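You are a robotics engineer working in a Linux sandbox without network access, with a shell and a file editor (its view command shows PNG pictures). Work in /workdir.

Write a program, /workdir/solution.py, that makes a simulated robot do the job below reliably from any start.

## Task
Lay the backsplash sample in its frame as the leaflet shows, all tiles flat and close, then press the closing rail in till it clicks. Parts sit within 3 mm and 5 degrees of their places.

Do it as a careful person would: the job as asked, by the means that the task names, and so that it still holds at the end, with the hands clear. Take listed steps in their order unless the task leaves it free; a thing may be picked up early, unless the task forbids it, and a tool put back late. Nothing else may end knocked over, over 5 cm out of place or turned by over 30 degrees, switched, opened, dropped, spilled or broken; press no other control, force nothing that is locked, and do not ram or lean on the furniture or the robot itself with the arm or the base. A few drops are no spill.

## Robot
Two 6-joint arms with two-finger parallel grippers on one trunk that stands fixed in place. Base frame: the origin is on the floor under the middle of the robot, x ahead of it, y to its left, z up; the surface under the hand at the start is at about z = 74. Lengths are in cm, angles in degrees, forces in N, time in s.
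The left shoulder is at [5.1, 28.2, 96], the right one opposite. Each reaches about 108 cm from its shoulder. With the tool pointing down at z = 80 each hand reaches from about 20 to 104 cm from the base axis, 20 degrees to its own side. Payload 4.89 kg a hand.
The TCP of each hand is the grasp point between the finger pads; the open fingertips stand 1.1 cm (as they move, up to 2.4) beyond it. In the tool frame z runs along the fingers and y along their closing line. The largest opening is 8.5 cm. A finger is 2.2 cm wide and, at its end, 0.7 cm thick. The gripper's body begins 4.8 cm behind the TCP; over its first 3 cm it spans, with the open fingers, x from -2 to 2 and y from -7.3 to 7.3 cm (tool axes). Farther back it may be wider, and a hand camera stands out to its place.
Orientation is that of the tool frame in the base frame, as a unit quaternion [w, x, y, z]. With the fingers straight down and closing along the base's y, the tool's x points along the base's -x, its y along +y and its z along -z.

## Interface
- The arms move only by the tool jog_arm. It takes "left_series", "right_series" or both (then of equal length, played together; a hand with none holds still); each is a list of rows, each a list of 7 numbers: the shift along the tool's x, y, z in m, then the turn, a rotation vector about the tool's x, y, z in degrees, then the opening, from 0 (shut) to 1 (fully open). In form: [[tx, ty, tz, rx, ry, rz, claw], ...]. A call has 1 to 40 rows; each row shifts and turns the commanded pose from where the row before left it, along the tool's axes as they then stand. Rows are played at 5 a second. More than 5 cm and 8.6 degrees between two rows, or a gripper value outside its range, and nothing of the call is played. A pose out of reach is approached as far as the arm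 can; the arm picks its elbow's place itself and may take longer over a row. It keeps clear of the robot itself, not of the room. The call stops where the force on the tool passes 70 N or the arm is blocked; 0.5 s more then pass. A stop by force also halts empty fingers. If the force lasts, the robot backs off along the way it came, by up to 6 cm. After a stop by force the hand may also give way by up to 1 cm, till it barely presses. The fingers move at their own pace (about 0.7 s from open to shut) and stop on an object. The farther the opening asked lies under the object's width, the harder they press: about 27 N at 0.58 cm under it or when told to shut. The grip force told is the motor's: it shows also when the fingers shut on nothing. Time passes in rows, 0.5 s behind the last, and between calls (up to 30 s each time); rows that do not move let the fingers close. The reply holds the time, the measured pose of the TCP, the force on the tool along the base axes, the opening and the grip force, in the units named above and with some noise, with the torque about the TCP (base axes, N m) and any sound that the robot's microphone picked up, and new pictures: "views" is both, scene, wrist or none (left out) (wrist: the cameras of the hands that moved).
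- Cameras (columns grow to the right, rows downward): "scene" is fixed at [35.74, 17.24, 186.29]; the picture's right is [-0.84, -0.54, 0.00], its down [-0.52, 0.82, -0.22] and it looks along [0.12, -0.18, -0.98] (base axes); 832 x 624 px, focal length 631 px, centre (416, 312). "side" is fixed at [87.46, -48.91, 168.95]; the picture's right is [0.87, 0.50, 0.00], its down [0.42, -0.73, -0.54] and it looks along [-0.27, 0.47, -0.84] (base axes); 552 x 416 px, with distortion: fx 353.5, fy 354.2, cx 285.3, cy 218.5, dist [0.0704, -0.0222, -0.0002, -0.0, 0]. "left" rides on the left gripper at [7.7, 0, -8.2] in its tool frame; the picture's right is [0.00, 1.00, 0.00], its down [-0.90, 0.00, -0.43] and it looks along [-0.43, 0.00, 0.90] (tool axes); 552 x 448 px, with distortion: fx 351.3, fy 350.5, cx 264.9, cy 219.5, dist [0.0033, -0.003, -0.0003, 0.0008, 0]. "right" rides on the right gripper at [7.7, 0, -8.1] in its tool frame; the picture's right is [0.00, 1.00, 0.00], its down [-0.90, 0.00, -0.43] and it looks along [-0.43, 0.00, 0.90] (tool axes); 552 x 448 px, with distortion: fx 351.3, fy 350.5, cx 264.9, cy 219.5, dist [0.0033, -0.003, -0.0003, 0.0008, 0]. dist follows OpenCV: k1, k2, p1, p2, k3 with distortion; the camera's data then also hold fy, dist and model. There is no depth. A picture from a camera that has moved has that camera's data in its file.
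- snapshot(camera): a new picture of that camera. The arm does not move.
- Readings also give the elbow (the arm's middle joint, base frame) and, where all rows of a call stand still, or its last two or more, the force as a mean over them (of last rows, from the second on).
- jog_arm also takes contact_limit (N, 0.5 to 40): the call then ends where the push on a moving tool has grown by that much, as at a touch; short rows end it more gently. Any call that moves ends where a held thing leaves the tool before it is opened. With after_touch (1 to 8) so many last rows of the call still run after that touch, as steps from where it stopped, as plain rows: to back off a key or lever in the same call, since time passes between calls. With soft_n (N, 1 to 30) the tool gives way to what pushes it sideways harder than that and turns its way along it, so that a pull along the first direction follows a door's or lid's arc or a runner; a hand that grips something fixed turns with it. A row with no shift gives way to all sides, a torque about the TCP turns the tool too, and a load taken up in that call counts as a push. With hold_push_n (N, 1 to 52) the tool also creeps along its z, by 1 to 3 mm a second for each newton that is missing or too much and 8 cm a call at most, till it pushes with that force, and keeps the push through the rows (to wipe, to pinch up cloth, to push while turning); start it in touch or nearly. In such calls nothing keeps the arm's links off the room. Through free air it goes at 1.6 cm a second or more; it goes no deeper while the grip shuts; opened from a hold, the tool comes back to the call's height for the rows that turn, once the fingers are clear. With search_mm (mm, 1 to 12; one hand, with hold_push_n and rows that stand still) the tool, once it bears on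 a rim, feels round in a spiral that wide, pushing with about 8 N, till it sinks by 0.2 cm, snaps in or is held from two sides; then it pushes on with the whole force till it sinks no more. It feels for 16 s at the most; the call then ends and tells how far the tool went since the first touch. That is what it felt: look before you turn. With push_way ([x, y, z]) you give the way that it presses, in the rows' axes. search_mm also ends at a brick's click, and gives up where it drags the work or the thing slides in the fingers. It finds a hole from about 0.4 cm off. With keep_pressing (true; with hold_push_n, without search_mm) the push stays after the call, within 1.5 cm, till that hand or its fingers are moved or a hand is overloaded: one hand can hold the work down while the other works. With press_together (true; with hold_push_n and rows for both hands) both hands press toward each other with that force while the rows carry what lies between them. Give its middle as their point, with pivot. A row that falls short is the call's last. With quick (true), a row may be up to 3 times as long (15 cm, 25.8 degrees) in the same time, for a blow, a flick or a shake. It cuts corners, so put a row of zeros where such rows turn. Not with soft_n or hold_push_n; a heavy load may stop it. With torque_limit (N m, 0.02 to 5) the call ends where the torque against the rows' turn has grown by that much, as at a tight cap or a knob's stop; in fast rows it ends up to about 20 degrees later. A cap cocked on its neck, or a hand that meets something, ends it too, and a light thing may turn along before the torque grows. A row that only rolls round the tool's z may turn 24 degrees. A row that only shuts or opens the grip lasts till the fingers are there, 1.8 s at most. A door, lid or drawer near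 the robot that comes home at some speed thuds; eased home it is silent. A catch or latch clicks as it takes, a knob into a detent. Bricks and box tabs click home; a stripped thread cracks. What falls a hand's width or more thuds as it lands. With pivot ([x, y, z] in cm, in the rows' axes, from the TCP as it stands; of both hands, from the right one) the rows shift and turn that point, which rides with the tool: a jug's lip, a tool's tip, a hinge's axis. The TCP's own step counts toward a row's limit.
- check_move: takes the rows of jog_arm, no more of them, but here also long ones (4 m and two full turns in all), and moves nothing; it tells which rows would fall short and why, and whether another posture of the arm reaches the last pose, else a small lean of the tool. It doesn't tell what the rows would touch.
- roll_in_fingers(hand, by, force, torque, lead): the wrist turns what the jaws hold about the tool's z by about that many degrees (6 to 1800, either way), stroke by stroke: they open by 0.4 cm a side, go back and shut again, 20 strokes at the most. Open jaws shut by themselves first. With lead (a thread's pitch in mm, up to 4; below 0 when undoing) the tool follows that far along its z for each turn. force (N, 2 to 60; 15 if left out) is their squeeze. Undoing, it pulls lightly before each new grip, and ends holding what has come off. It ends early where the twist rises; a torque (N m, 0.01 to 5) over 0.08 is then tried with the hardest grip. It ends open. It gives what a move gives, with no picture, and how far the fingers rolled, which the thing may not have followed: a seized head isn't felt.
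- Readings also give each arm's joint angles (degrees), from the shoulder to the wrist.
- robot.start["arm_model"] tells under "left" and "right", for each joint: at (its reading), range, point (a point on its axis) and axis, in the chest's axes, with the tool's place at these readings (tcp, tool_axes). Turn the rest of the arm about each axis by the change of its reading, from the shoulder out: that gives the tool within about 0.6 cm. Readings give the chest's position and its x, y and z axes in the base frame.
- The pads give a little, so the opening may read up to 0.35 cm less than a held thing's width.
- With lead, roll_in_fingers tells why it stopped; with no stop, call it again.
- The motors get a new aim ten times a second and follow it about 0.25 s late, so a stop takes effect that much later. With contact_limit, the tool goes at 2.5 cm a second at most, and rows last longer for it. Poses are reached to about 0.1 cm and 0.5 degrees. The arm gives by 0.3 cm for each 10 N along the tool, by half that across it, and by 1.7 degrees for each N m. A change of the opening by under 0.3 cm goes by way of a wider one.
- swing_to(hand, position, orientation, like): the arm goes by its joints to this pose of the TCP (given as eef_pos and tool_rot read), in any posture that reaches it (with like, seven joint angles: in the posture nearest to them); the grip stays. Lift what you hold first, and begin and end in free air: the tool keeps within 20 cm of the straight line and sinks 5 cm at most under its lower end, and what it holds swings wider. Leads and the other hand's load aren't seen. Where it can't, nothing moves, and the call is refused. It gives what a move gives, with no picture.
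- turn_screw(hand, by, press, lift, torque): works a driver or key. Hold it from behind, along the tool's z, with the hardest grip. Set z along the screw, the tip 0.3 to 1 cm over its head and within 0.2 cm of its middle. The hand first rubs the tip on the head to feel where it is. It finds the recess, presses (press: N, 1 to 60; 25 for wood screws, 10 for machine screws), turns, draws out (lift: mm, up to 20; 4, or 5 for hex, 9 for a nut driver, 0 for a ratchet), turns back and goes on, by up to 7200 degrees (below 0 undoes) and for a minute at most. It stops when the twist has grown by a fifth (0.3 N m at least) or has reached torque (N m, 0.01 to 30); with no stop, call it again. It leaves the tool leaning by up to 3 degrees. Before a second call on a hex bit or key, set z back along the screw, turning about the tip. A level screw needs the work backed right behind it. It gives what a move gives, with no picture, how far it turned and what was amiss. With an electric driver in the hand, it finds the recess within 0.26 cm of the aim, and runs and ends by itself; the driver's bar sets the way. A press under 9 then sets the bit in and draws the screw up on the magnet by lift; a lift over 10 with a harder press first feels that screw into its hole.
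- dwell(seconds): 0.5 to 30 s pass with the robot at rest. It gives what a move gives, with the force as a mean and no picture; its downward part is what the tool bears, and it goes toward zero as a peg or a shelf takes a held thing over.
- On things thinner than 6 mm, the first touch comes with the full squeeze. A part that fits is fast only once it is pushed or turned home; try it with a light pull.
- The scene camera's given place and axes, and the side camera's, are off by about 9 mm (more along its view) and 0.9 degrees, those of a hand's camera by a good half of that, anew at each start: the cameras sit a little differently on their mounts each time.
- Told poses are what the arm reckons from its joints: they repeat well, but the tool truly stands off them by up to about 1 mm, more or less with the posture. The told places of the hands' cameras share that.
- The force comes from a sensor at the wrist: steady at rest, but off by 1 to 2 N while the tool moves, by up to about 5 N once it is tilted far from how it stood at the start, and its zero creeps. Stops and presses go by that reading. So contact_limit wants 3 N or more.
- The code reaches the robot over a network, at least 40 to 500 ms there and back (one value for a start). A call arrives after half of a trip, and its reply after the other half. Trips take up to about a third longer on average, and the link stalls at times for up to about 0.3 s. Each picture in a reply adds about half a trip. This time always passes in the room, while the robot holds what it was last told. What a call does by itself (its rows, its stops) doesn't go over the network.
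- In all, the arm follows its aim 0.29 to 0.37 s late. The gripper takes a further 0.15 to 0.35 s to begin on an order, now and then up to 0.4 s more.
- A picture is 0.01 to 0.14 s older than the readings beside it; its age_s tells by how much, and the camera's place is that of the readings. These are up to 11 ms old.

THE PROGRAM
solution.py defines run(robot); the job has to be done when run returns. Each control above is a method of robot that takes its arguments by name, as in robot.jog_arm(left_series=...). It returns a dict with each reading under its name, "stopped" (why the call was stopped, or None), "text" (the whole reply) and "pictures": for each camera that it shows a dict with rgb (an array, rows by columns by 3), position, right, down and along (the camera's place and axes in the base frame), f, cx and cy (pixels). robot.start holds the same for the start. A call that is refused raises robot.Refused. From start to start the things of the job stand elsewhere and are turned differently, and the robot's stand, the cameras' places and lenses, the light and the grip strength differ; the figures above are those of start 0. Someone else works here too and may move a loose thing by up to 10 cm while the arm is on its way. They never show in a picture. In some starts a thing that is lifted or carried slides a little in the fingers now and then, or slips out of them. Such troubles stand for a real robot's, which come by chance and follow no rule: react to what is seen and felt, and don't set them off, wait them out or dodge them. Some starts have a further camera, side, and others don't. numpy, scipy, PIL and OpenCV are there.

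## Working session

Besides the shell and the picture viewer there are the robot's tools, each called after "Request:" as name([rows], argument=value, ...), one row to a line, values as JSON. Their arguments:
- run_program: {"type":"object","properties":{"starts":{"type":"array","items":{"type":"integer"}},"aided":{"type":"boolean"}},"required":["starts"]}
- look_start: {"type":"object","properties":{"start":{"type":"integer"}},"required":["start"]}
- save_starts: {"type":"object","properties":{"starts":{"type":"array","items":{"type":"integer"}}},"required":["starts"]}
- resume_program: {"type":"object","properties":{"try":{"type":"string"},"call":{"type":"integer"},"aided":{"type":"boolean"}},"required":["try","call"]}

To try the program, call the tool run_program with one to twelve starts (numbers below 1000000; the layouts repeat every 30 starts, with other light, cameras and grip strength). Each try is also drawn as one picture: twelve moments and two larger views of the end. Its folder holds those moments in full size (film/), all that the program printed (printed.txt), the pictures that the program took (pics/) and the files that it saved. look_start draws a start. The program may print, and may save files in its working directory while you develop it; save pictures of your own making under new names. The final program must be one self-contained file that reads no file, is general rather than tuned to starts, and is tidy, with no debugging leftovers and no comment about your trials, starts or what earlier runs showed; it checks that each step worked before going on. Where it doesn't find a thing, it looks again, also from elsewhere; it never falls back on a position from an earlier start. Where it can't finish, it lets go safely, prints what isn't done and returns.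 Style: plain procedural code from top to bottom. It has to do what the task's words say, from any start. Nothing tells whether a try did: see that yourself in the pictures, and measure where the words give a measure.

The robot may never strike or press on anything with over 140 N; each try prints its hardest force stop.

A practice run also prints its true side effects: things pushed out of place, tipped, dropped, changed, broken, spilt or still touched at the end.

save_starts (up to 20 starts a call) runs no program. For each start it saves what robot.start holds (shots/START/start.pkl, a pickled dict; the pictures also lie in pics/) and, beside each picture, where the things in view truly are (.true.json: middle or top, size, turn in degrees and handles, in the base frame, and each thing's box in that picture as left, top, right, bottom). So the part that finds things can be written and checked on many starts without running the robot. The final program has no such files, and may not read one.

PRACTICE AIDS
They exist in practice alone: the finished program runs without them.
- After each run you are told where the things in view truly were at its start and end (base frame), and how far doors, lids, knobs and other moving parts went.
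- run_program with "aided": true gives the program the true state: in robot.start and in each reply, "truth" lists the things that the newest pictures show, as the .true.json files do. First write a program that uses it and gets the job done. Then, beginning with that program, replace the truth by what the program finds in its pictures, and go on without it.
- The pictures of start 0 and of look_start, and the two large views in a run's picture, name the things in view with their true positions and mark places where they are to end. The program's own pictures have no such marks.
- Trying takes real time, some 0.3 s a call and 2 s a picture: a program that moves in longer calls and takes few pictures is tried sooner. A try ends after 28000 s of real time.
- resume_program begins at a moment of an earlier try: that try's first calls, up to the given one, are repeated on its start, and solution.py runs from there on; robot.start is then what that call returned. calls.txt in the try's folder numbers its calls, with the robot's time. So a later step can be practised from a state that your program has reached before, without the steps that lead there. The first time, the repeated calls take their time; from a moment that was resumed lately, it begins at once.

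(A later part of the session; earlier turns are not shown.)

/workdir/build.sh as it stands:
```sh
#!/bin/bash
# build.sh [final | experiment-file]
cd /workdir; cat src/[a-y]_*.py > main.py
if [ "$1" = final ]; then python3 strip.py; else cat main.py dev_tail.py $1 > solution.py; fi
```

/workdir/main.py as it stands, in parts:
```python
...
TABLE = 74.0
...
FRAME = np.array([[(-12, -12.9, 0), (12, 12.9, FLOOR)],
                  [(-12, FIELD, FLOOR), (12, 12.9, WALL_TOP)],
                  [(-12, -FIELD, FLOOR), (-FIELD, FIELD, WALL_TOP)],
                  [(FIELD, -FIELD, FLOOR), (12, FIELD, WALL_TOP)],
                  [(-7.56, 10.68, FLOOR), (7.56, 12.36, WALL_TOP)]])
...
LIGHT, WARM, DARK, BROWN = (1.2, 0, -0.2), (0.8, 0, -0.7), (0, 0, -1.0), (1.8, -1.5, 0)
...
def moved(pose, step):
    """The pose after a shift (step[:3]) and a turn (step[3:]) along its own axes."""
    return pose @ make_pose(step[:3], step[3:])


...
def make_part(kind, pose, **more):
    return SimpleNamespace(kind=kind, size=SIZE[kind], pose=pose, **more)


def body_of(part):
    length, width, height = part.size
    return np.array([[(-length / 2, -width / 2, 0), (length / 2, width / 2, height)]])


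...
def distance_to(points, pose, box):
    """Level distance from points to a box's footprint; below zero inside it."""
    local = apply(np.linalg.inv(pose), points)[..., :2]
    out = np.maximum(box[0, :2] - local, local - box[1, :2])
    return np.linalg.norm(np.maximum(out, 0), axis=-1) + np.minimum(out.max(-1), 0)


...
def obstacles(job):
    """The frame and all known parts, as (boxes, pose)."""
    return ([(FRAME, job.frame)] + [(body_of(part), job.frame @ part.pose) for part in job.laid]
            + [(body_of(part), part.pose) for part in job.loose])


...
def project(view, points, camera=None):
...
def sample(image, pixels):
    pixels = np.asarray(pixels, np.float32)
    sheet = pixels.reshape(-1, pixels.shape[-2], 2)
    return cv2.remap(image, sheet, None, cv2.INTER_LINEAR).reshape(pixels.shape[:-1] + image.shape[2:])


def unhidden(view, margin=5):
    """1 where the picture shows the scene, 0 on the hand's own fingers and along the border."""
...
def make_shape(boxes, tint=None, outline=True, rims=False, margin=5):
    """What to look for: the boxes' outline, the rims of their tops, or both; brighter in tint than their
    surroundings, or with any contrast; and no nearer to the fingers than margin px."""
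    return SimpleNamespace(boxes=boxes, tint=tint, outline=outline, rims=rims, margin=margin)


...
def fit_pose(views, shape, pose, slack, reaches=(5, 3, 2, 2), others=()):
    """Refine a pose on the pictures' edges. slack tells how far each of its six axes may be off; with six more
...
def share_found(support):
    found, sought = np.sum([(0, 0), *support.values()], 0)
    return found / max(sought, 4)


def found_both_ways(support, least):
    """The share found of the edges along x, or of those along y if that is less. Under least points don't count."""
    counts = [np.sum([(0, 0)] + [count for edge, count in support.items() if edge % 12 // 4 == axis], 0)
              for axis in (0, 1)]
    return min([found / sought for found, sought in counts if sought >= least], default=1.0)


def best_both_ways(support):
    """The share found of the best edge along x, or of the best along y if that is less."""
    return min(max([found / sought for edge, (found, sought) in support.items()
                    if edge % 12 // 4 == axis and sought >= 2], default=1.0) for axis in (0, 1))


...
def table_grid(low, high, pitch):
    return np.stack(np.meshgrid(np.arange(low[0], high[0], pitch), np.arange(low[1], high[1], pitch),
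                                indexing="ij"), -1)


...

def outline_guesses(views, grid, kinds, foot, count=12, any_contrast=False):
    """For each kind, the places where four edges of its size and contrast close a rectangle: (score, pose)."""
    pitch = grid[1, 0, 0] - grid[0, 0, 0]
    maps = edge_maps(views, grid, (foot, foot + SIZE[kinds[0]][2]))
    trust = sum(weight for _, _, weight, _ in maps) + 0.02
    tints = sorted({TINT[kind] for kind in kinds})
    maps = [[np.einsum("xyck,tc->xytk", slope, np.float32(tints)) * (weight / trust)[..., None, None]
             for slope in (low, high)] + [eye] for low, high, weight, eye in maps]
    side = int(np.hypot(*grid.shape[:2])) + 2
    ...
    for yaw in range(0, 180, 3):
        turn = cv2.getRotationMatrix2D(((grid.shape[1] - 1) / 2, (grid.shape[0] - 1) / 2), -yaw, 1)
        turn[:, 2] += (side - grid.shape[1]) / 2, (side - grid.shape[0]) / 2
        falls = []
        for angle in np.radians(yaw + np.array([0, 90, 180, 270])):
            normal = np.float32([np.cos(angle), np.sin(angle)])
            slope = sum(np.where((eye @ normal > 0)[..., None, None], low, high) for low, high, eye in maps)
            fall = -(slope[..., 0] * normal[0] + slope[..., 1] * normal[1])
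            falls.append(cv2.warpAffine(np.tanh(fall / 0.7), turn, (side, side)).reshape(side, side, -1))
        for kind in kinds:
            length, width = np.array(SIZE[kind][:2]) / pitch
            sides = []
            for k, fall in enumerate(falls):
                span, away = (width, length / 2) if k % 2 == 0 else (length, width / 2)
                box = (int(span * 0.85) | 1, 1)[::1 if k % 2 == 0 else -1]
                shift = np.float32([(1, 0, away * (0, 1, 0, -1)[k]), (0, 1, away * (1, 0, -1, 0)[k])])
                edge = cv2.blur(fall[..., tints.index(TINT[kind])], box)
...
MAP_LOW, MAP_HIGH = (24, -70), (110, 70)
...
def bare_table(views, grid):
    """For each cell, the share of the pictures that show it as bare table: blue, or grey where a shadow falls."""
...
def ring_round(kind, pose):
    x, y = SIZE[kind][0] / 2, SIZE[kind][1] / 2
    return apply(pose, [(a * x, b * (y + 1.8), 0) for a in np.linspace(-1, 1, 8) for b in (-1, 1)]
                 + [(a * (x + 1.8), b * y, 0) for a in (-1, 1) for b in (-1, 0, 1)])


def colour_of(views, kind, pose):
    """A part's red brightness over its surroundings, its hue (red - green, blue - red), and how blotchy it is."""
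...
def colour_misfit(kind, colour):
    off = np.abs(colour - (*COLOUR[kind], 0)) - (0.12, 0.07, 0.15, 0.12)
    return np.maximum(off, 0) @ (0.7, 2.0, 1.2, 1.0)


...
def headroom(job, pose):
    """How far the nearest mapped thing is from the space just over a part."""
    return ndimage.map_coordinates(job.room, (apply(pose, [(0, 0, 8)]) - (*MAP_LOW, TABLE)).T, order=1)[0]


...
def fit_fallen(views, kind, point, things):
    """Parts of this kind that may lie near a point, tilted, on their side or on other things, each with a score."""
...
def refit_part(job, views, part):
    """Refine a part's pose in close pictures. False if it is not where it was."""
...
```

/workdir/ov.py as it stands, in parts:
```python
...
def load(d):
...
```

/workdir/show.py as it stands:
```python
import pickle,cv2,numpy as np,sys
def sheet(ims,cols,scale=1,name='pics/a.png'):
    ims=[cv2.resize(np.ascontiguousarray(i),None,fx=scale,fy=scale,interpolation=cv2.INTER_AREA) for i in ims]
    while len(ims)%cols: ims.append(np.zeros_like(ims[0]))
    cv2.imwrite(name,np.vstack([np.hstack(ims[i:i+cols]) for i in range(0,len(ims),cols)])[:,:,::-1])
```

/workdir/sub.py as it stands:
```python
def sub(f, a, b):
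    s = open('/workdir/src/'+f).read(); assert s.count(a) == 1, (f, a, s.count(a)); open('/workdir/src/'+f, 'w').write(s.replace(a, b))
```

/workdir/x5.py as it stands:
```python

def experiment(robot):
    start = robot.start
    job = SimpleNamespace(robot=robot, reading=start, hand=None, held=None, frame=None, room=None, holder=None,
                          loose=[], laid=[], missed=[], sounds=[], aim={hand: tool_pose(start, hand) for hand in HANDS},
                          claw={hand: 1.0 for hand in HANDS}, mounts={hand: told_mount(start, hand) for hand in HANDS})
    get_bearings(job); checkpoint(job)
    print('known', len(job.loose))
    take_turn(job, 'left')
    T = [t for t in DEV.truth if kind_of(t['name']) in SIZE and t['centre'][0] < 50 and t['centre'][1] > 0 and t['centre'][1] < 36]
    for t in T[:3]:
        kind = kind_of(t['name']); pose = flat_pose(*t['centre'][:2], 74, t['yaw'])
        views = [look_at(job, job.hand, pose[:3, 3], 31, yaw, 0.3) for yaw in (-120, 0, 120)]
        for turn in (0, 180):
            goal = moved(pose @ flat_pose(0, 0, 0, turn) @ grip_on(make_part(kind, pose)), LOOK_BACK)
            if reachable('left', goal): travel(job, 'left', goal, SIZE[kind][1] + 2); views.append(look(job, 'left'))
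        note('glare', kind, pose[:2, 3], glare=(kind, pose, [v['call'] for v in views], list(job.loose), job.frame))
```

Request:
run_program(starts=[24,44,210,213,231,232], aided=true)

```text
start 24: the program ran to its end; ended at 277 s after 95 calls; force stops 0; side effects: none; picture: runs/023_start24/film.png
truly, at the start (base frame, cm): sample frame middle [43.8, 0.4, 75.3], turned -22.0 degrees; stone tile middle [39.7, 26.7, 74.6], turned -64.0 degrees; stone tile middle [51.9, 29.4, 74.6], turned 70.0 degrees; black strip middle [49.0, -26.6, 74.6], turned -9.0 degrees; amber strip middle [73.5, -5.9, 74.6], turned -25.0 degrees; slate strip middle [64.2, -36.3, 74.6], turned 49.0 degrees; black strip middle [42.5, -20.0, 74.6], turned 172.0 degrees; copper strip middle [41.9, -32.7, 74.6], turned -13.0 degrees; pearl strip middle [63.4, -16.2, 74.6], turned -65.0 degrees; square stone tile middle [62.9, 31.8, 74.6], turned 58.0 degrees; stone tile middle [64.2, 3.8, 74.6], turned 94.0 degrees; square stone tile middle [55.8, -37.8, 74.6], turned 164.0 degrees; stone tile middle [65.8, 41.8, 74.6], turned 156.0 degrees; stone tile middle [67.7, 15.1, 74.6], turned 176.0 degrees; closing rail middle [78.7, -28.6, 75.9], turned -93.0 degrees; rail holder middle [78.7, -28.6, 74.8], turned -93.0 degrees
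truly, at the end (base frame, cm): sample frame middle [43.8, 0.4, 75.3], turned -22.0 degrees; stone tile middle [39.7, 26.7, 74.6], turned -64.0 degrees; stone tile middle [51.9, 29.4, 74.6], turned 70.0 degrees; black strip middle [49.0, -26.6, 74.6], turned -9.0 degrees; amber strip middle [73.5, -5.9, 74.6], turned -25.0 degrees; slate strip middle [64.2, -36.3, 74.6], turned 49.0 degrees; black strip middle [42.5, -20.0, 74.6], turned 172.0 degrees; copper strip middle [41.9, -32.7, 74.6], turned -13.0 degrees; pearl strip middle [63.4, -16.2, 74.6], turned -65.0 degrees; square stone tile middle [62.9, 31.8, 74.6], turned 58.0 degrees; stone tile middle [64.2, 3.8, 74.6], turned 94.0 degrees; square stone tile middle [55.8, -37.8, 74.6], turned 164.0 degrees; stone tile middle [65.8, 41.8, 74.6], turned 156.0 degrees; stone tile middle [67.7, 15.1, 74.6], turned 176.0 degrees; closing rail middle [78.7, -28.6, 75.9], turned -93.0 degrees; drilled stile middle [58.6, -52.5, 85.4], turned -90.0 degrees
known 13

start 44: the program ran to its end; ended at 272 s after 105 calls; force stops 0; side effects: none; picture: runs/023_start44/film.png
truly, at the start (base frame, cm): sample frame middle [66.8, -2.1, 75.3], turned -88.0 degrees; stone tile middle [46.3, -4.9, 74.6], turned -5.0 degrees; stone tile middle [39.5, 9.2, 74.6], turned 35.0 degrees; black strip middle [42.4, -17.8, 74.6], turned -107.0 degrees; amber strip middle [65.6, -39.0, 74.6], turned 179.0 degrees; slate strip middle [56.7, -22.1, 74.6], turned -138.0 degrees; black strip middle [67.6, -29.6, 74.6], turned 136.0 degrees; copper strip middle [35.3, -35.1, 74.6], turned -140.0 degrees; pearl strip middle [54.7, -30.2, 74.6], turned 29.0 degrees; square stone tile middle [80.5, 21.2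, 74.6], turned 87.0 degrees; stone tile middle [67.5, 22.1, 74.6], turned -88.0 degrees; square stone tile middle [57.2, -39.7, 74.6], turned 80.0 degrees; stone tile middle [78.4, 35.4, 74.6], turned -23.0 degrees; stone tile middle [47.5, 23.8, 74.6], turned -58.0 degrees; closing rail middle [77.4, -32.5, 75.9], turned -90.0 degrees; rail holder middle [77.4, -32.5, 74.8], turned -90.0 degrees
truly, at the end (base frame, cm): sample frame middle [66.8, -2.1, 75.3], turned -88.0 degrees; stone tile middle [46.3, -4.9, 74.6], turned -5.0 degrees; stone tile middle [39.5, 9.2, 74.6], turned 35.0 degrees; black strip middle [42.4, -17.8, 74.6], turned -107.0 degrees; amber strip middle [65.6, -39.0, 74.6], turned 179.0 degrees; slate strip middle [56.7, -22.1, 74.6], turned -138.0 degrees; black strip middle [67.6, -29.6, 74.6], turned 136.0 degrees; copper strip middle [35.3, -35.1, 74.6], turned -140.0 degrees; pearl strip middle [54.7, -30.2, 74.6], turned 29.0 degrees; square stone tile middle [80.5, 21.2, 74.6], turned 87.0 degrees; stone tile middle [67.5, 22.1, 74.6], turned -88.0 degrees; square stone tile middle [57.2, -39.7, 74.6], turned 80.0 degrees; stone tile middle [78.4, 35.4, 74.6], turned -23.0 degrees; stone tile middle [47.5, 23.8, 74.6], turned -58.0 degrees; closing rail middle [77.4, -32.5, 75.9], turned -90.0 degrees; drilled stile middle [58.6, -52.5, 85.4], turned -90.0 degrees
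known 13

start 210: the program ran to its end; ended at 291 s after 105 calls; force stops 0; side effects: none; picture: runs/023_start210/film.png
truly, at the start (base frame, cm): sample frame middle [67.3, -0.2, 75.3], turned 89.0 degrees; stone tile middle [42.3, 12.2, 74.6], turned -173.0 degrees; stone tile middle [43.2, 23.9, 74.6], turned -59.0 degrees; black strip middle [43.7, -24.9, 74.6], turned 141.0 degrees; amber strip middle [43.6, -14.9, 74.6], turned 131.0 degrees; slate strip middle [43.5, -35.6, 74.6], turned 129.0 degrees; black strip middle [65.9, -21.4, 74.6], turned -74.0 degrees; copper strip middle [52.7, -22.0, 74.6], turned 96.0 degrees; pearl strip middle [81.0, -35.5, 74.6], turned 86.0 degrees; square stone tile middle [46.8, 40.2, 74.6], turned -178.0 degrees; stone tile middle [43.9, -2.0, 74.6], turned -67.0 degrees; square stone tile middle [60.0, -39.0, 74.6], turned 168.0 degrees; stone tile middle [74.4, 18.7, 74.6], turned -25.0 degrees; stone tile middle [83.5, 33.4, 74.6], turned -11.0 degrees; closing rail middle [74.1, -26.4, 75.9], turned -99.0 degrees; drilled stile middle [58.6, -47.5, 85.4], turned -90.0 degrees
truly, at the end (base frame, cm): sample frame middle [67.3, -0.2, 75.3], turned 89.0 degrees; stone tile middle [42.3, 12.2, 74.6], turned -173.0 degrees; stone tile middle [43.2, 23.9, 74.6], turned -59.0 degrees; black strip middle [43.7, -24.9, 74.6], turned 141.0 degrees; amber strip middle [43.6, -14.9, 74.6], turned 131.0 degrees; slate strip middle [43.5, -35.6, 74.6], turned 129.0 degrees; black strip middle [65.9, -21.4, 74.6], turned -74.0 degrees; copper strip middle [52.7, -22.0, 74.6], turned 96.0 degrees; pearl strip middle [81.0, -35.5, 74.6], turned 86.0 degrees; square stone tile middle [46.8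, 40.2, 74.6], turned -178.0 degrees; stone tile middle [43.9, -2.0, 74.6], turned -67.0 degrees; square stone tile middle [60.0, -39.0, 74.6], turned 168.0 degrees; stone tile middle [74.4, 18.7, 74.6], turned -25.0 degrees; stone tile middle [83.5, 33.4, 74.6], turned -11.0 degrees; closing rail middle [74.1, -26.4, 75.9], turned -99.0 degrees; drilled stile middle [58.6, -47.5, 85.4], turned -90.0 degrees
known 13

start 213: the program ran to its end; ended at 335 s after 135 calls; force stops 0; side effects: none; picture: runs/023_start213/film.png
truly, at the start (base frame, cm): sample frame middle [67.8, -4.0, 75.3], turned -89.0 degrees; stone tile middle [47.9, 24.6, 74.6], turned 50.0 degrees; stone tile middle [37.9, 10.7, 74.6], turned 99.0 degrees; black strip middle [33.2, -18.6, 74.6], turned 10.0 degrees; amber strip middle [55.6, -34.2, 74.6], turned -82.0 degrees; slate strip middle [43.5, -34.7, 74.6], turned -71.0 degrees; black strip middle [61.7, -26.1, 74.6], turned 82.0 degrees; copper strip middle [71.9, -31.8, 74.6], turned 94.0 degrees; pearl strip middle [49.4, -27.8, 74.6], turned 79.0 degrees; square stone tile middle [83.2, 27.1, 74.6], turned -97.0 degrees; stone tile middle [61.6, 16.0, 74.6], turned -24.0 degrees; square stone tile middle [46.5, -17.8, 74.6], turned 66.0 degrees; stone tile middle [66.9, 28.1, 74.6], turned -81.0 degrees; stone tile middle [57.5, 41.0, 74.6], turned -84.0 degrees; closing rail middle [78.3, -34.8, 75.9], turned -94.0 degrees; drilled stile middle [58.6, -52.5, 85.4], turned -90.0 degrees
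truly, at the end (base frame, cm): sample frame middle [67.8, -4.0, 75.3], turned -89.0 degrees; stone tile middle [47.9, 24.6, 74.6], turned 50.0 degrees; stone tile middle [37.9, 10.7, 74.6], turned 99.0 degrees; black strip middle [33.2, -18.6, 74.6], turned 10.0 degrees; amber strip middle [55.6, -34.2, 74.6], turned -82.0 degrees; slate strip middle [43.5, -34.7, 74.6], turned -71.0 degrees; black strip middle [61.7, -26.1, 74.6], turned 82.0 degrees; copper strip middle [71.9, -31.8, 74.6], turned 94.0 degrees; pearl strip middle [49.4, -27.8, 74.6], turned 79.0 degrees; square stone tile middle [83.2, 27.1, 74.6], turned -97.0 degrees; stone tile middle [61.6, 16.0, 74.6], turned -24.0 degrees; square stone tile middle [46.5, -17.8, 74.6], turned 66.0 degrees; stone tile middle [66.9, 28.1, 74.6], turned -81.0 degrees; stone tile middle [57.5, 41.0, 74.6], turned -84.0 degrees; closing rail middle [78.3, -34.8, 75.9], turned -94.0 degrees; drilled stile middle [58.6, -52.5, 85.4], turned -90.0 degrees
known 14

start 231: the program ran to its end; ended at 89 s after 49 calls; force stops 0; side effects: none; picture: runs/023_start231/film.png
truly, at the start (base frame, cm): sample frame middle [76.0, -2.0, 75.3], turned -90.0 degrees; stone tile middle [95.9, 25.8, 74.6], turned -40.0 degrees; stone tile middle [56.8, 41.5, 74.6], turned 83.0 degrees; black strip middle [57.1, -21.0, 74.6], turned -170.0 degrees; amber strip middle [69.8, -24.9, 74.6], turned -25.0 degrees; slate strip middle [44.0, -43.1, 74.6], turned -79.0 degrees; black strip middle [52.0, 1.6, 74.6], turned -153.0 degrees; copper strip middle [55.6, -31.3, 74.6], turned 93.0 degrees; pearl strip middle [77.4, -38.6, 74.6], turned -45.0 degrees; square stone tile middle [84.9, 18.8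, 74.6], turned 19.0 degrees; stone tile middle [56.5, 17.0, 74.6], turned -74.0 degrees; square stone tile middle [97.2, -31.5, 74.6], turned -33.0 degrees; stone tile middle [86.7, 43.3, 74.6], turned 41.0 degrees; stone tile middle [70.9, 21.0, 74.6], turned -65.0 degrees; closing rail middle [87.2, -31.6, 75.9], turned -93.0 degrees; drilled stile middle [68.6, -52.5, 85.4], turned -90.0 degrees
truly, at the end (base frame, cm): sample frame middle [76.0, -2.0, 75.3], turned -90.0 degrees; stone tile middle [95.9, 25.8, 74.6], turned -40.0 degrees; stone tile middle [56.8, 41.5, 74.6], turned 83.0 degrees; black strip middle [57.1, -21.0, 74.6], turned -170.0 degrees; amber strip middle [69.8, -24.9, 74.6], turned -25.0 degrees; slate strip middle [44.0, -43.1, 74.6], turned -79.0 degrees; black strip middle [52.0, 1.6, 74.6], turned -153.0 degrees; copper strip middle [55.6, -31.3, 74.6], turned 93.0 degrees; pearl strip middle [77.4, -38.6, 74.6], turned -45.0 degrees; square stone tile middle [84.9, 18.8, 74.6], turned 19.0 degrees; stone tile middle [56.5, 17.0, 74.6], turned -74.0 degrees; square stone tile middle [97.2, -31.5, 74.6], turned -33.0 degrees; stone tile middle [86.7, 43.3, 74.6], turned 41.0 degrees; stone tile middle [70.9, 21.0, 74.6], turned -65.0 degrees; closing rail middle [87.2, -31.6, 75.9], turned -93.0 degrees; leaflet middle [102.5, -4.8, 87.3], turned -90.0 degrees
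known 14

start 232: the program ran to its end; ended at 271 s after 105 calls; force stops 0; side effects: none; picture: runs/023_start232/film.png
truly, at the start (base frame, cm): sample frame middle [64.6, -4.8, 75.3], turned -90.0 degrees; stone tile middle [62.9, 21.7, 74.6], turned -87.0 degrees; stone tile middle [47.6, 25.9, 74.6], turned 57.0 degrees; black strip middle [63.7, -25.8, 74.6], turned 85.0 degrees; amber strip middle [44.8, -13.0, 74.6], turned -119.0 degrees; slate strip middle [66.3, -43.8, 74.6], turned -51.0 degrees; black strip middle [87.9, -35.4, 74.6], turned 138.0 degrees; copper strip middle [51.0, -21.6, 74.6], turned 2.0 degrees; pearl strip middle [52.3, -29.5, 74.6], turned 23.0 degrees; square stone tile middle [73.8, 23.2, 74.6], turned -138.0 degrees; stone tile middle [82.0, 33.0, 74.6], turned -26.0 degrees; square stone tile middle [70.3, -22.7, 74.6], turned -116.0 degrees; stone tile middle [65.3, 40.6, 74.6], turned -69.0 degrees; stone tile middle [44.7, 6.2, 74.6], turned -114.0 degrees; closing rail middle [77.6, -31.7, 75.9], turned -90.0 degrees; drilled stile middle [58.6, -52.5, 85.4], turned -90.0 degrees
truly, at the end (base frame, cm): sample frame middle [64.6, -4.8, 75.3], turned -90.0 degrees; stone tile middle [62.9, 21.7, 74.6], turned -87.0 degrees; stone tile middle [47.6, 25.9, 74.6], turned 57.0 degrees; black strip middle [63.7, -25.8, 74.6], turned 85.0 degrees; amber strip middle [44.8, -13.0, 74.6], turned -119.0 degrees; slate strip middle [66.3, -43.8, 74.6], turned -51.0 degrees; black strip middle [87.9, -35.4, 74.6], turned 138.0 degrees; copper strip middle [51.0, -21.6, 74.6], turned 2.0 degrees; pearl strip middle [52.3, -29.5, 74.6], turned 23.0 degrees; square stone tile middle [73.8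, 23.2, 74.6], turned -138.0 degrees; stone tile middle [82.0, 33.0, 74.6], turned -26.0 degrees; square stone tile middle [70.3, -22.7, 74.6], turned -116.0 degrees; stone tile middle [65.3, 40.6, 74.6], turned -69.0 degrees; stone tile middle [44.7, 6.2, 74.6], turned -114.0 degrees; closing rail middle [77.6, -31.7, 75.9], turned -90.0 degrees; drilled stile middle [58.6, -52.5, 85.4], turned -90.0 degrees
known 13
```

```bash
cd /workdir; cat > t33.py <<'E'
from ov import *
ims=[]
for d in sorted(glob.glob('runs/021*')):
    calls,notes,T,view=load(d)
    P=[n for n in notes if 'parts' in n and 'rated' in n]; print(d,[len(n['parts']) for n in P])
    for n in notes:
        if 'glare' not in n: continue
        kind,pose,idx,loose,F=n['glare']; row=[]
        known=[p for p in loose if np.linalg.norm((p.pose-pose)[:2,3])<2]
        print('  ',kind,pose[:2,3],[(p.kind,round(p.score,2),(p.pose-pose)[:2,3]) for p in known])
        for i in (idx+idx)[:5]:
            v=view(i,n['mounts']); px=project(v,pose[None,:3,3])[0]; r=100 if i in idx[:3] else 170
            im=cv2.copyMakeBorder(v['rgb'],r,r,r,r,0)[int(px[1]):int(px[1])+2*r,int(px[0]):int(px[0])+2*r]
            im=cv2.resize(im,(170,170),interpolation=cv2.INTER_AREA); cv2.putText(im,d[14:]+' '+str(i),(4,16),0,.5,(255,0,0),1); row.append(im)
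        if np.mean([(r[50:120,50:120].min(2)>215).mean() for r in row])>.04: ims+=row
sheet(ims,10,.9)
E
python3 t33.py
```

```text
Traceback (most recent call last):
  File "/workdir/t33.py", line 16, in <module>
    sheet(ims,10,.9)
    ~~~~~^^^^^^^^^^^
  File "/workdir/show.py", line 5, in sheet
    cv2.imwrite(name,np.vstack([np.hstack(ims[i:i+cols]) for i in range(0,len(ims),cols)])[:,:,::-1])
                     ~~~~~~~~~^^^^^^^^^^^^^^^^^^^^^^^^^^^^^^^^^^^^^^^^^^^^^^^^^^^^^^^^^^^^
    return _nx.concatenate(arrs, 0, dtype=dtype, casting=casting)
           ~~~~~~~~~~~~~~~^^^^^^^^^^^^^^^^^^^^^^^^^^^^^^^^^^^^^^^
ValueError: need at least one array to concatenate
```

View /workdir/pics/a.png

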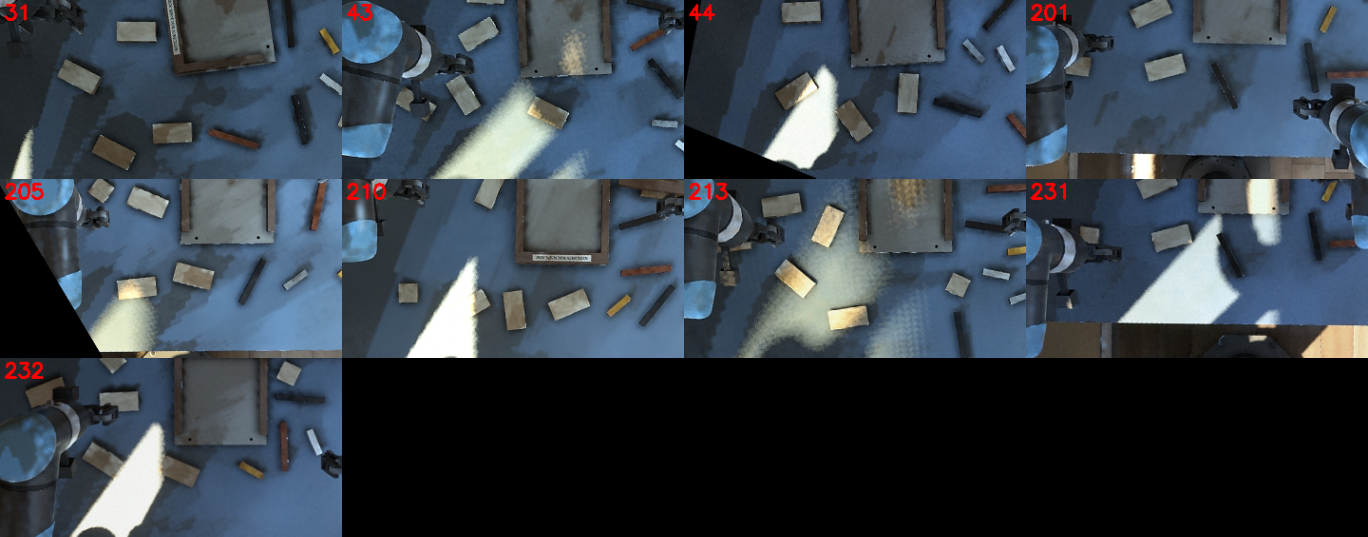

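```bash
cd /workdir; sed -i 's/021/023/' t33.py && python3 t33.py
```

```text
runs/023_start210 [13, 13, 13, 13]
   stone [42.3 12.2] [('stone', np.float64(1.05), array([0.2 , 0.05]))]
   stone [43.2 23.9] []
runs/023_start213 [12, 12, 12, 14]
   stone [47.9 24.6] [('stone', np.float64(0.6), array([0.1 , 0.15]))]
   stone [37.9 10.7] [('stone', np.float64(0.71), array([0.1 , 0.05]))]
runs/023_start231 [14]
runs/023_start232 [13, 13, 13, 13]
   stone [47.6 25.9] []
   stone [44.7  6.2] [('stone', np.float64(0.97), array([ 0.05, -0.2 ]))]
runs/023_start24 [13, 13, 13, 13]
   stone [39.7 26.7] []
runs/023_start44 [12, 12, 12, 13]
   stone [39.5  9.2] [('stone', np.float64(1.01), array([0.  , 0.05]))]
   stone [47.5 23.8] []
```

View /workdir/pics/a.png

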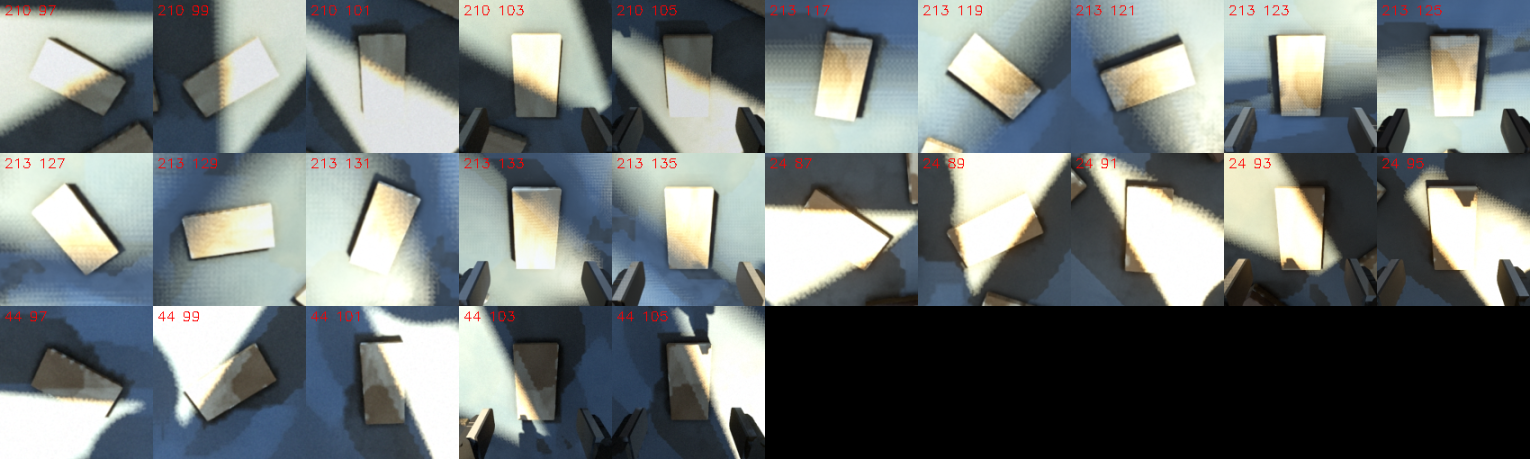

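```bash
cd /workdir && cat > t34.py <<'E'
from ov import *
import main
N={}
main.note=lambda *a,**k:N.update(k); main.true_step=lambda *a:''
grid=table_grid(MAP_LOW,MAP_HIGH,.25)
for d in sorted(glob.glob('runs/023*')):
    calls,notes,T,view=load(d); pts,room=pickle.load(open(d+'/points.pkl','rb'))
    P=[n for n in notes if 'rated' in n]
    G=[n for n in notes if 'glare' in n]
    if not G: continue
    for n in (P[0],P[-1]):
        V=[view(i,n['mounts']) for i in n['views']]; g=outline_guesses(V,grid,['stone'],TABLE,25)['stone']
        bare=(bare_table(V,table_grid(MAP_LOW,MAP_HIGH,1.0))>0.4).astype('f'); job=SimpleNamespace(room=room)
        out=[]
        for s,p in g:
            if any(np.linalg.norm((p-q.pose)[:2,3])<5 for q in P[0]['parts']) or distance_to(p[:3,3],n['frame'],FRAME[0])<0 or headroom(job,p)<-1: continue
            true=any(np.linalg.norm((p-m['glare'][1])[:2,3])<1 for m in G)
            out.append(('*' if true else '')+'%.2f(%.0f,%.0f)'%(s,*p[:2,3])+(' c%.2f a%.2f'%(colour_misfit('stone',colour_of(V,'stone',p)),ndimage.map_coordinates(bare,(ring_round('stone',p)[:,:2]-MAP_LOW).T,order=0).mean()) if true else ''))
        print(d[5:],*out[:7])
    for m in G:
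        kind,pose,idx,loose,F=m['glare']
        if any(np.linalg.norm((p.pose-pose)[:2,3])<2 for p in P[0]['parts']): continue
        others=[p for p in loose if np.linalg.norm((p.pose-pose)[:2,3])>2]
        job=SimpleNamespace(frame=F,laid=[],loose=others,missed=[]); V=[view(i,m['mounts']) for i in idx]
        R=sorted(fit_fallen(V[:3],kind,pose[:3,3],obstacles(job)),key=lambda p:-p.score); e=lambda p:(p.pose-pose)[:3,3]
        print('    fallen',[(round(p.score,2),e(p)) for p in R[:1]],'false',[round(p.score,2) for p in R if np.linalg.norm(e(p))>1][:2],end=' refit')
        for v in V[3:]:
            part=make_part(kind,moved(pose,(.2,-.15,0,0,0,1)),flat=True); ok=refit_part(job,[v],part)
            print(' ',ok,e(part)[:2],'%.2f %.2f'%(share_found(N['support']),best_both_ways(N['support'])),end='')
        print()
E
python3 t34.py
```

```text
023_start210 0.35(48,27) *0.32(43,24) c0.44 a0.36 0.30(73,-57) 0.28(57,-67) 0.27(51,25) 0.27(58,-56) 0.26(52,-50)
023_start210 0.32(48,27) *0.31(43,24) c0.48 a0.41 0.30(67,-64) 0.29(73,-57) 0.29(29,38) 0.29(47,24) 0.28(66,-49)
    fallen [(np.float64(0.65), array([ -0.88, -11.39,   1.2 ]))] false [np.float64(0.65), np.float64(0.65)] refit  True [0.02 0.03] 0.83 1.00  True [-0.    0.05] 0.68 0.92
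023_start213 *0.69(38,11) c0.17 a0.50 *0.63(48,24) c0.11 a0.32 0.32(86,-18) 0.31(58,-61) 0.29(53,-54) 0.27(65,-54) 0.26(55,-58)
023_start213 *0.63(38,11) c0.15 a0.50 *0.56(48,25) c0.09 a0.32 0.32(54,-55) 0.30(63,-54) 0.29(55,-58) 0.28(75,-64) 0.28(87,-62)
    fallen [(np.float64(0.85), array([ 0.04, -0.05,  0.  ]))] false [np.float64(0.56), np.float64(0.43)] refit  True [ 0.01 -0.09] 0.85 1.00  True [ 0.06 -0.01] 0.97 1.00
    fallen [(np.float64(0.93), array([ 0.03, -0.05,  0.  ]))] false [np.float64(0.35), np.float64(0.3)] refit  True [ 0.03 -0.05] 0.94 0.96  True [-0.02  0.05] 0.83 1.00
023_start232 0.43(86,-20) 0.32(58,-60) 0.29(53,-54) 0.26(65,-54) 0.25(30,18) 0.25(55,-58) 0.25(76,-60)
023_start232 0.33(75,-64) 0.28(60,-62) 0.28(54,-54) 0.28(55,-54) 0.28(86,-20) 0.28(55,-58) 0.28(63,-54)
    fallen [(np.float64(0.76), array([-0.02, -0.06,  0.  ]))] false [np.float64(0.7), np.float64(0.62)] refit  True [-0.04 -0.02] 0.93 1.00  True [ 0.04 -0.06] 0.83 0.96
023_start24 *0.33(40,27) c0.07 a0.36 0.31(73,-62) 0.29(53,-54) 0.29(58,-61) 0.29(82,-21) 0.27(55,-58) 0.26(46,20)
023_start24 *0.32(40,27) c0.21 a0.41 0.31(54,-54) 0.30(63,-54) 0.29(73,-62) 0.28(55,-58) 0.27(60,-63) 0.27(66,-54)
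    fallen [(np.float64(0.52), array([11.94,  2.59,  1.2 ]))] false [np.float64(0.52), np.float64(0.5)] refit  True [-0.01 -0.03] 0.93 1.00  True [-0.01  0.02] 0.73 1.00
023_start44 0.39(86,-22) *0.34(47,24) c0.24 a0.55 0.34(58,-61) 0.32(74,-62) 0.30(49,16) 0.30(86,-18) 0.29(53,-54)
023_start44 *0.42(48,24) c0.35 a0.55 0.31(63,-55) 0.30(55,-58) 0.29(54,-55) 0.29(86,-22) 0.29(49,15) 0.28(75,-65)
    fallen [(np.float64(0.6), array([ -7.79, -14.01,   1.2 ]))] false [np.float64(0.6), np.float64(0.56)] refit  True [-0.    0.02] 0.90 1.00  True [-0.04 -0.03] 0.86 1.00
```

```bash
cd /workdir && python3 - <<'E'
from sub import sub
sub('b_vision.py', 'count=12, any_contrast=False):', 'count=12, any_contrast=False, clear=0.7):')
sub('b_vision.py', 'np.tanh(fall / 0.7)', 'np.tanh(fall / clear)')
E
./build.sh; cat > t35.py <<'E'
from ov import *
import main
grid=table_grid(MAP_LOW,MAP_HIGH,.25)
for d in sorted(glob.glob('runs/023*')):
    calls,notes,T,view=load(d); pts,room=pickle.load(open(d+'/points.pkl','rb'))
    P=[n for n in notes if 'rated' in n]
    G=[n for n in notes if 'glare' in n]
    if not G: continue
    n=P[-1]; V=[view(i,n['mounts']) for i in n['views']]
    bare=(bare_table(V,table_grid(MAP_LOW,MAP_HIGH,1.0))>0.4).astype('f'); job=SimpleNamespace(room=room)
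    for clear in (.25,.1):
        g=outline_guesses(V,grid,['stone'],TABLE,40,clear=clear)['stone']; out=[]
        for s,p in g:
            if any(np.linalg.norm((p-q.pose)[:2,3])<5 for q in P[0]['parts']) or distance_to(p[:3,3],n['frame'],FRAME[0])<0 or headroom(job,p)<-1: continue
            true=any(np.linalg.norm((p-m['glare'][1])[:2,3])<1 for m in G)
            if len(out)<5:
                W=[v for v in V if sample(unhidden(v),project(v,p[None,:3,3]))[0]>0]
                q,sup=fit_pose(W,make_shape(body_of(make_part('stone',p)),LIGHT,False,True),p,(.3,.3,0,0,0,2),(3,2))
                out.append(('*' if true else '')+'%.2f(%.0f,%.0f)s%.2f/%.2f'%(s,*p[:2,3],share_found(sup),found_both_ways(sup,3)))
        print(d[5:],clear,*out)
E
python3 t35.py
```

```text
023_start210 0.25 0.58(48,27)s0.32/0.31 0.53(66,-49)s0.28/0.27 0.50(67,-64)s0.35/0.25 0.48(70,-18)s0.27/0.26 0.48(85,18)s0.32/0.31
023_start210 0.1 0.73(48,27)s0.27/0.24 0.71(66,-49)s0.28/0.27 0.67(67,-64)s0.35/0.25 0.66(85,18)s0.33/0.31 0.64(89,23)s0.17/0.12
023_start213 0.25 *0.88(38,11)s0.88/0.78 *0.81(48,25)s0.90/0.85 0.59(54,-55)s0.17/0.12 0.53(63,-54)s0.18/0.17 0.50(29,36)s0.44/0.29
023_start213 0.1 *0.98(38,10)s0.88/0.78 *0.91(48,24)s0.90/0.85 0.74(54,-55)s0.17/0.12 0.73(30,35)s0.44/0.44 0.71(28,37)s0.30/0.28
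023_start232 0.25 0.55(54,-54)s0.23/0.19 0.53(75,-64)s0.28/0.27 0.49(50,15)s0.14/0.12 0.49(65,-54)s0.20/0.09 0.49(60,-62)s0.20/0.18
023_start232 0.1 0.70(54,-54)s0.22/0.16 0.68(50,15)s0.11/0.07 0.66(75,-64)s0.33/0.33 0.63(66,-54)s0.24/0.21 0.63(86,-20)s0.33/0.18
023_start24 0.25 0.58(54,-54)s0.21/0.18 0.53(63,-54)s0.17/0.14 0.46(60,-63)s0.10/0.10 0.46(66,-54)s0.24/0.20 0.44(59,-62)s0.27/0.18
023_start24 0.1 0.76(54,-54)s0.21/0.18 0.67(64,-55)s0.20/0.16 0.64(66,-54)s0.23/0.19 0.60(95,16)s0.12/0.11 0.58(86,-8)s0.22/0.21
023_start44 0.25 0.53(54,-54)s0.14/0.09 0.53(63,-54)s0.18/0.14 *0.51(48,24)s0.74/0.67 0.47(49,16)s0.15/0.13 0.45(66,-55)s0.22/0.19
023_start44 0.1 0.68(54,-54)s0.14/0.09 0.64(50,16)s0.15/0.13 0.63(63,-54)s0.18/0.14 0.63(66,-53)s0.12/0.02 0.62(49,18)s0.09/0.09
```

```bash
cd /workdir && python3 - <<'E'
from sub import sub
sub('b_vision.py', 'count=12, any_contrast=False, clear=0.7):', 'count=12, any_contrast=False, faint=False):')
sub('b_vision.py', '''            falls.append(cv2.warpAffine(np.tanh(fall / clear), turn''', '''            if faint:
                edges = np.tanh(np.maximum(fall, 0) / CL) * (fall ** 2 / ((slope ** 2).sum(-1) + 1e-6)) ** PW
            else:
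                edges = np.tanh(fall / 0.7)
            falls.append(cv2.warpAffine(edges, turn''')
E
./build.sh; sed -i 's/for clear in (.25,.1):/for clear in ((.25,4),(.15,10),(.08,10)):\n        main.CL,main.PW=clear/; s/clear=clear/faint=True/' t35.py; python3 t35.py
```

```text
023_start210 (0.25, 4) *0.37(43,24)s0.58/0.50 0.34(54,-56)s0.29/0.21 0.34(54,-47)s0.30/0.20 0.32(85,20)s0.41/0.23 0.31(64,-50)s0.30/0.28
023_start210 (0.15, 10) *0.39(43,24)s0.58/0.50 0.33(54,-56)s0.29/0.21 0.32(54,-47)s0.30/0.20 0.32(55,-65)s0.09/0.00 0.31(85,20)s0.41/0.23
023_start210 (0.08, 10) *0.48(43,24)s0.58/0.50 0.35(55,-65)s0.09/0.00 0.34(54,-56)s0.29/0.21 0.34(55,-48)s0.23/0.23 0.32(85,20)s0.41/0.23
023_start213 (0.25, 4) *0.80(38,10)s0.87/0.76 *0.76(48,25)s0.90/0.85 0.33(54,-53)s0.33/0.24 0.32(86,-18)s0.29/0.14 0.31(64,-55)s0.43/0.41
023_start213 (0.15, 10) *0.82(38,10)s0.87/0.76 *0.78(48,24)s0.90/0.85 0.32(54,-53)s0.31/0.17 0.31(86,-18)s0.29/0.14 0.31(64,-55)s0.40/0.38
023_start213 (0.08, 10) *0.86(38,10)s0.87/0.76 *0.82(48,24)s0.90/0.85 0.34(54,-53)s0.33/0.21 0.33(86,-18)s0.29/0.14 0.32(67,-24)s0.18/0.13
023_start232 (0.25, 4) *0.43(48,26)s0.78/0.77 0.39(86,-20)s0.30/0.15 0.33(54,-52)s0.37/0.33 0.31(64,-55)s0.35/0.35 0.30(54,-54)s0.13/0.06
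023_start232 (0.15, 10) *0.42(48,26)s0.78/0.77 0.36(86,-20)s0.30/0.15 0.31(54,-52)s0.37/0.31 0.31(64,-55)s0.35/0.35 0.30(53,-54)s0.09/0.02
023_start232 (0.08, 10) *0.42(48,26)s0.78/0.77 0.38(86,-20)s0.30/0.15 0.34(53,-54)s0.09/0.02 0.32(54,-52)s0.35/0.25 0.32(64,-55)s0.35/0.35
023_start24 (0.25, 4) 0.33(54,-53)s0.40/0.36 0.32(64,-55)s0.42/0.40 *0.31(40,27)s0.63/0.54 0.30(86,-18)s0.51/0.07 0.30(86,-8)s0.43/0.26
023_start24 (0.15, 10) 0.33(85,-60)s0.09/0.03 0.32(54,-53)s0.40/0.36 0.31(64,-55)s0.42/0.40 0.29(86,-18)s0.51/0.07 0.29(83,-20)s0.21/0.08
023_start24 (0.08, 10) 0.36(85,-60)s0.09/0.03 0.33(54,-53)s0.40/0.36 0.33(39,-24)s0.05/0.00 0.32(64,-55)s0.42/0.40 0.32(86,-8)s0.40/0.25
023_start44 (0.25, 4) 0.44(86,-22)s0.56/0.38 *0.44(48,24)s0.74/0.67 0.32(86,-18)s0.40/0.14 0.32(54,-53)s0.40/0.37 0.31(64,-55)s0.46/0.43
023_start44 (0.15, 10) 0.42(86,-22)s0.56/0.38 *0.40(48,24)s0.74/0.67 0.31(54,-53)s0.40/0.37 0.30(64,-56)s0.46/0.43 0.30(86,-18)s0.40/0.14
023_start44 (0.08, 10) 0.44(86,-22)s0.56/0.38 *0.40(48,24)s0.74/0.67 0.39(67,-44)s0.06/0.03 0.38(77,16)s0.08/0.07 0.34(54,-53)s0.40/0.37
```

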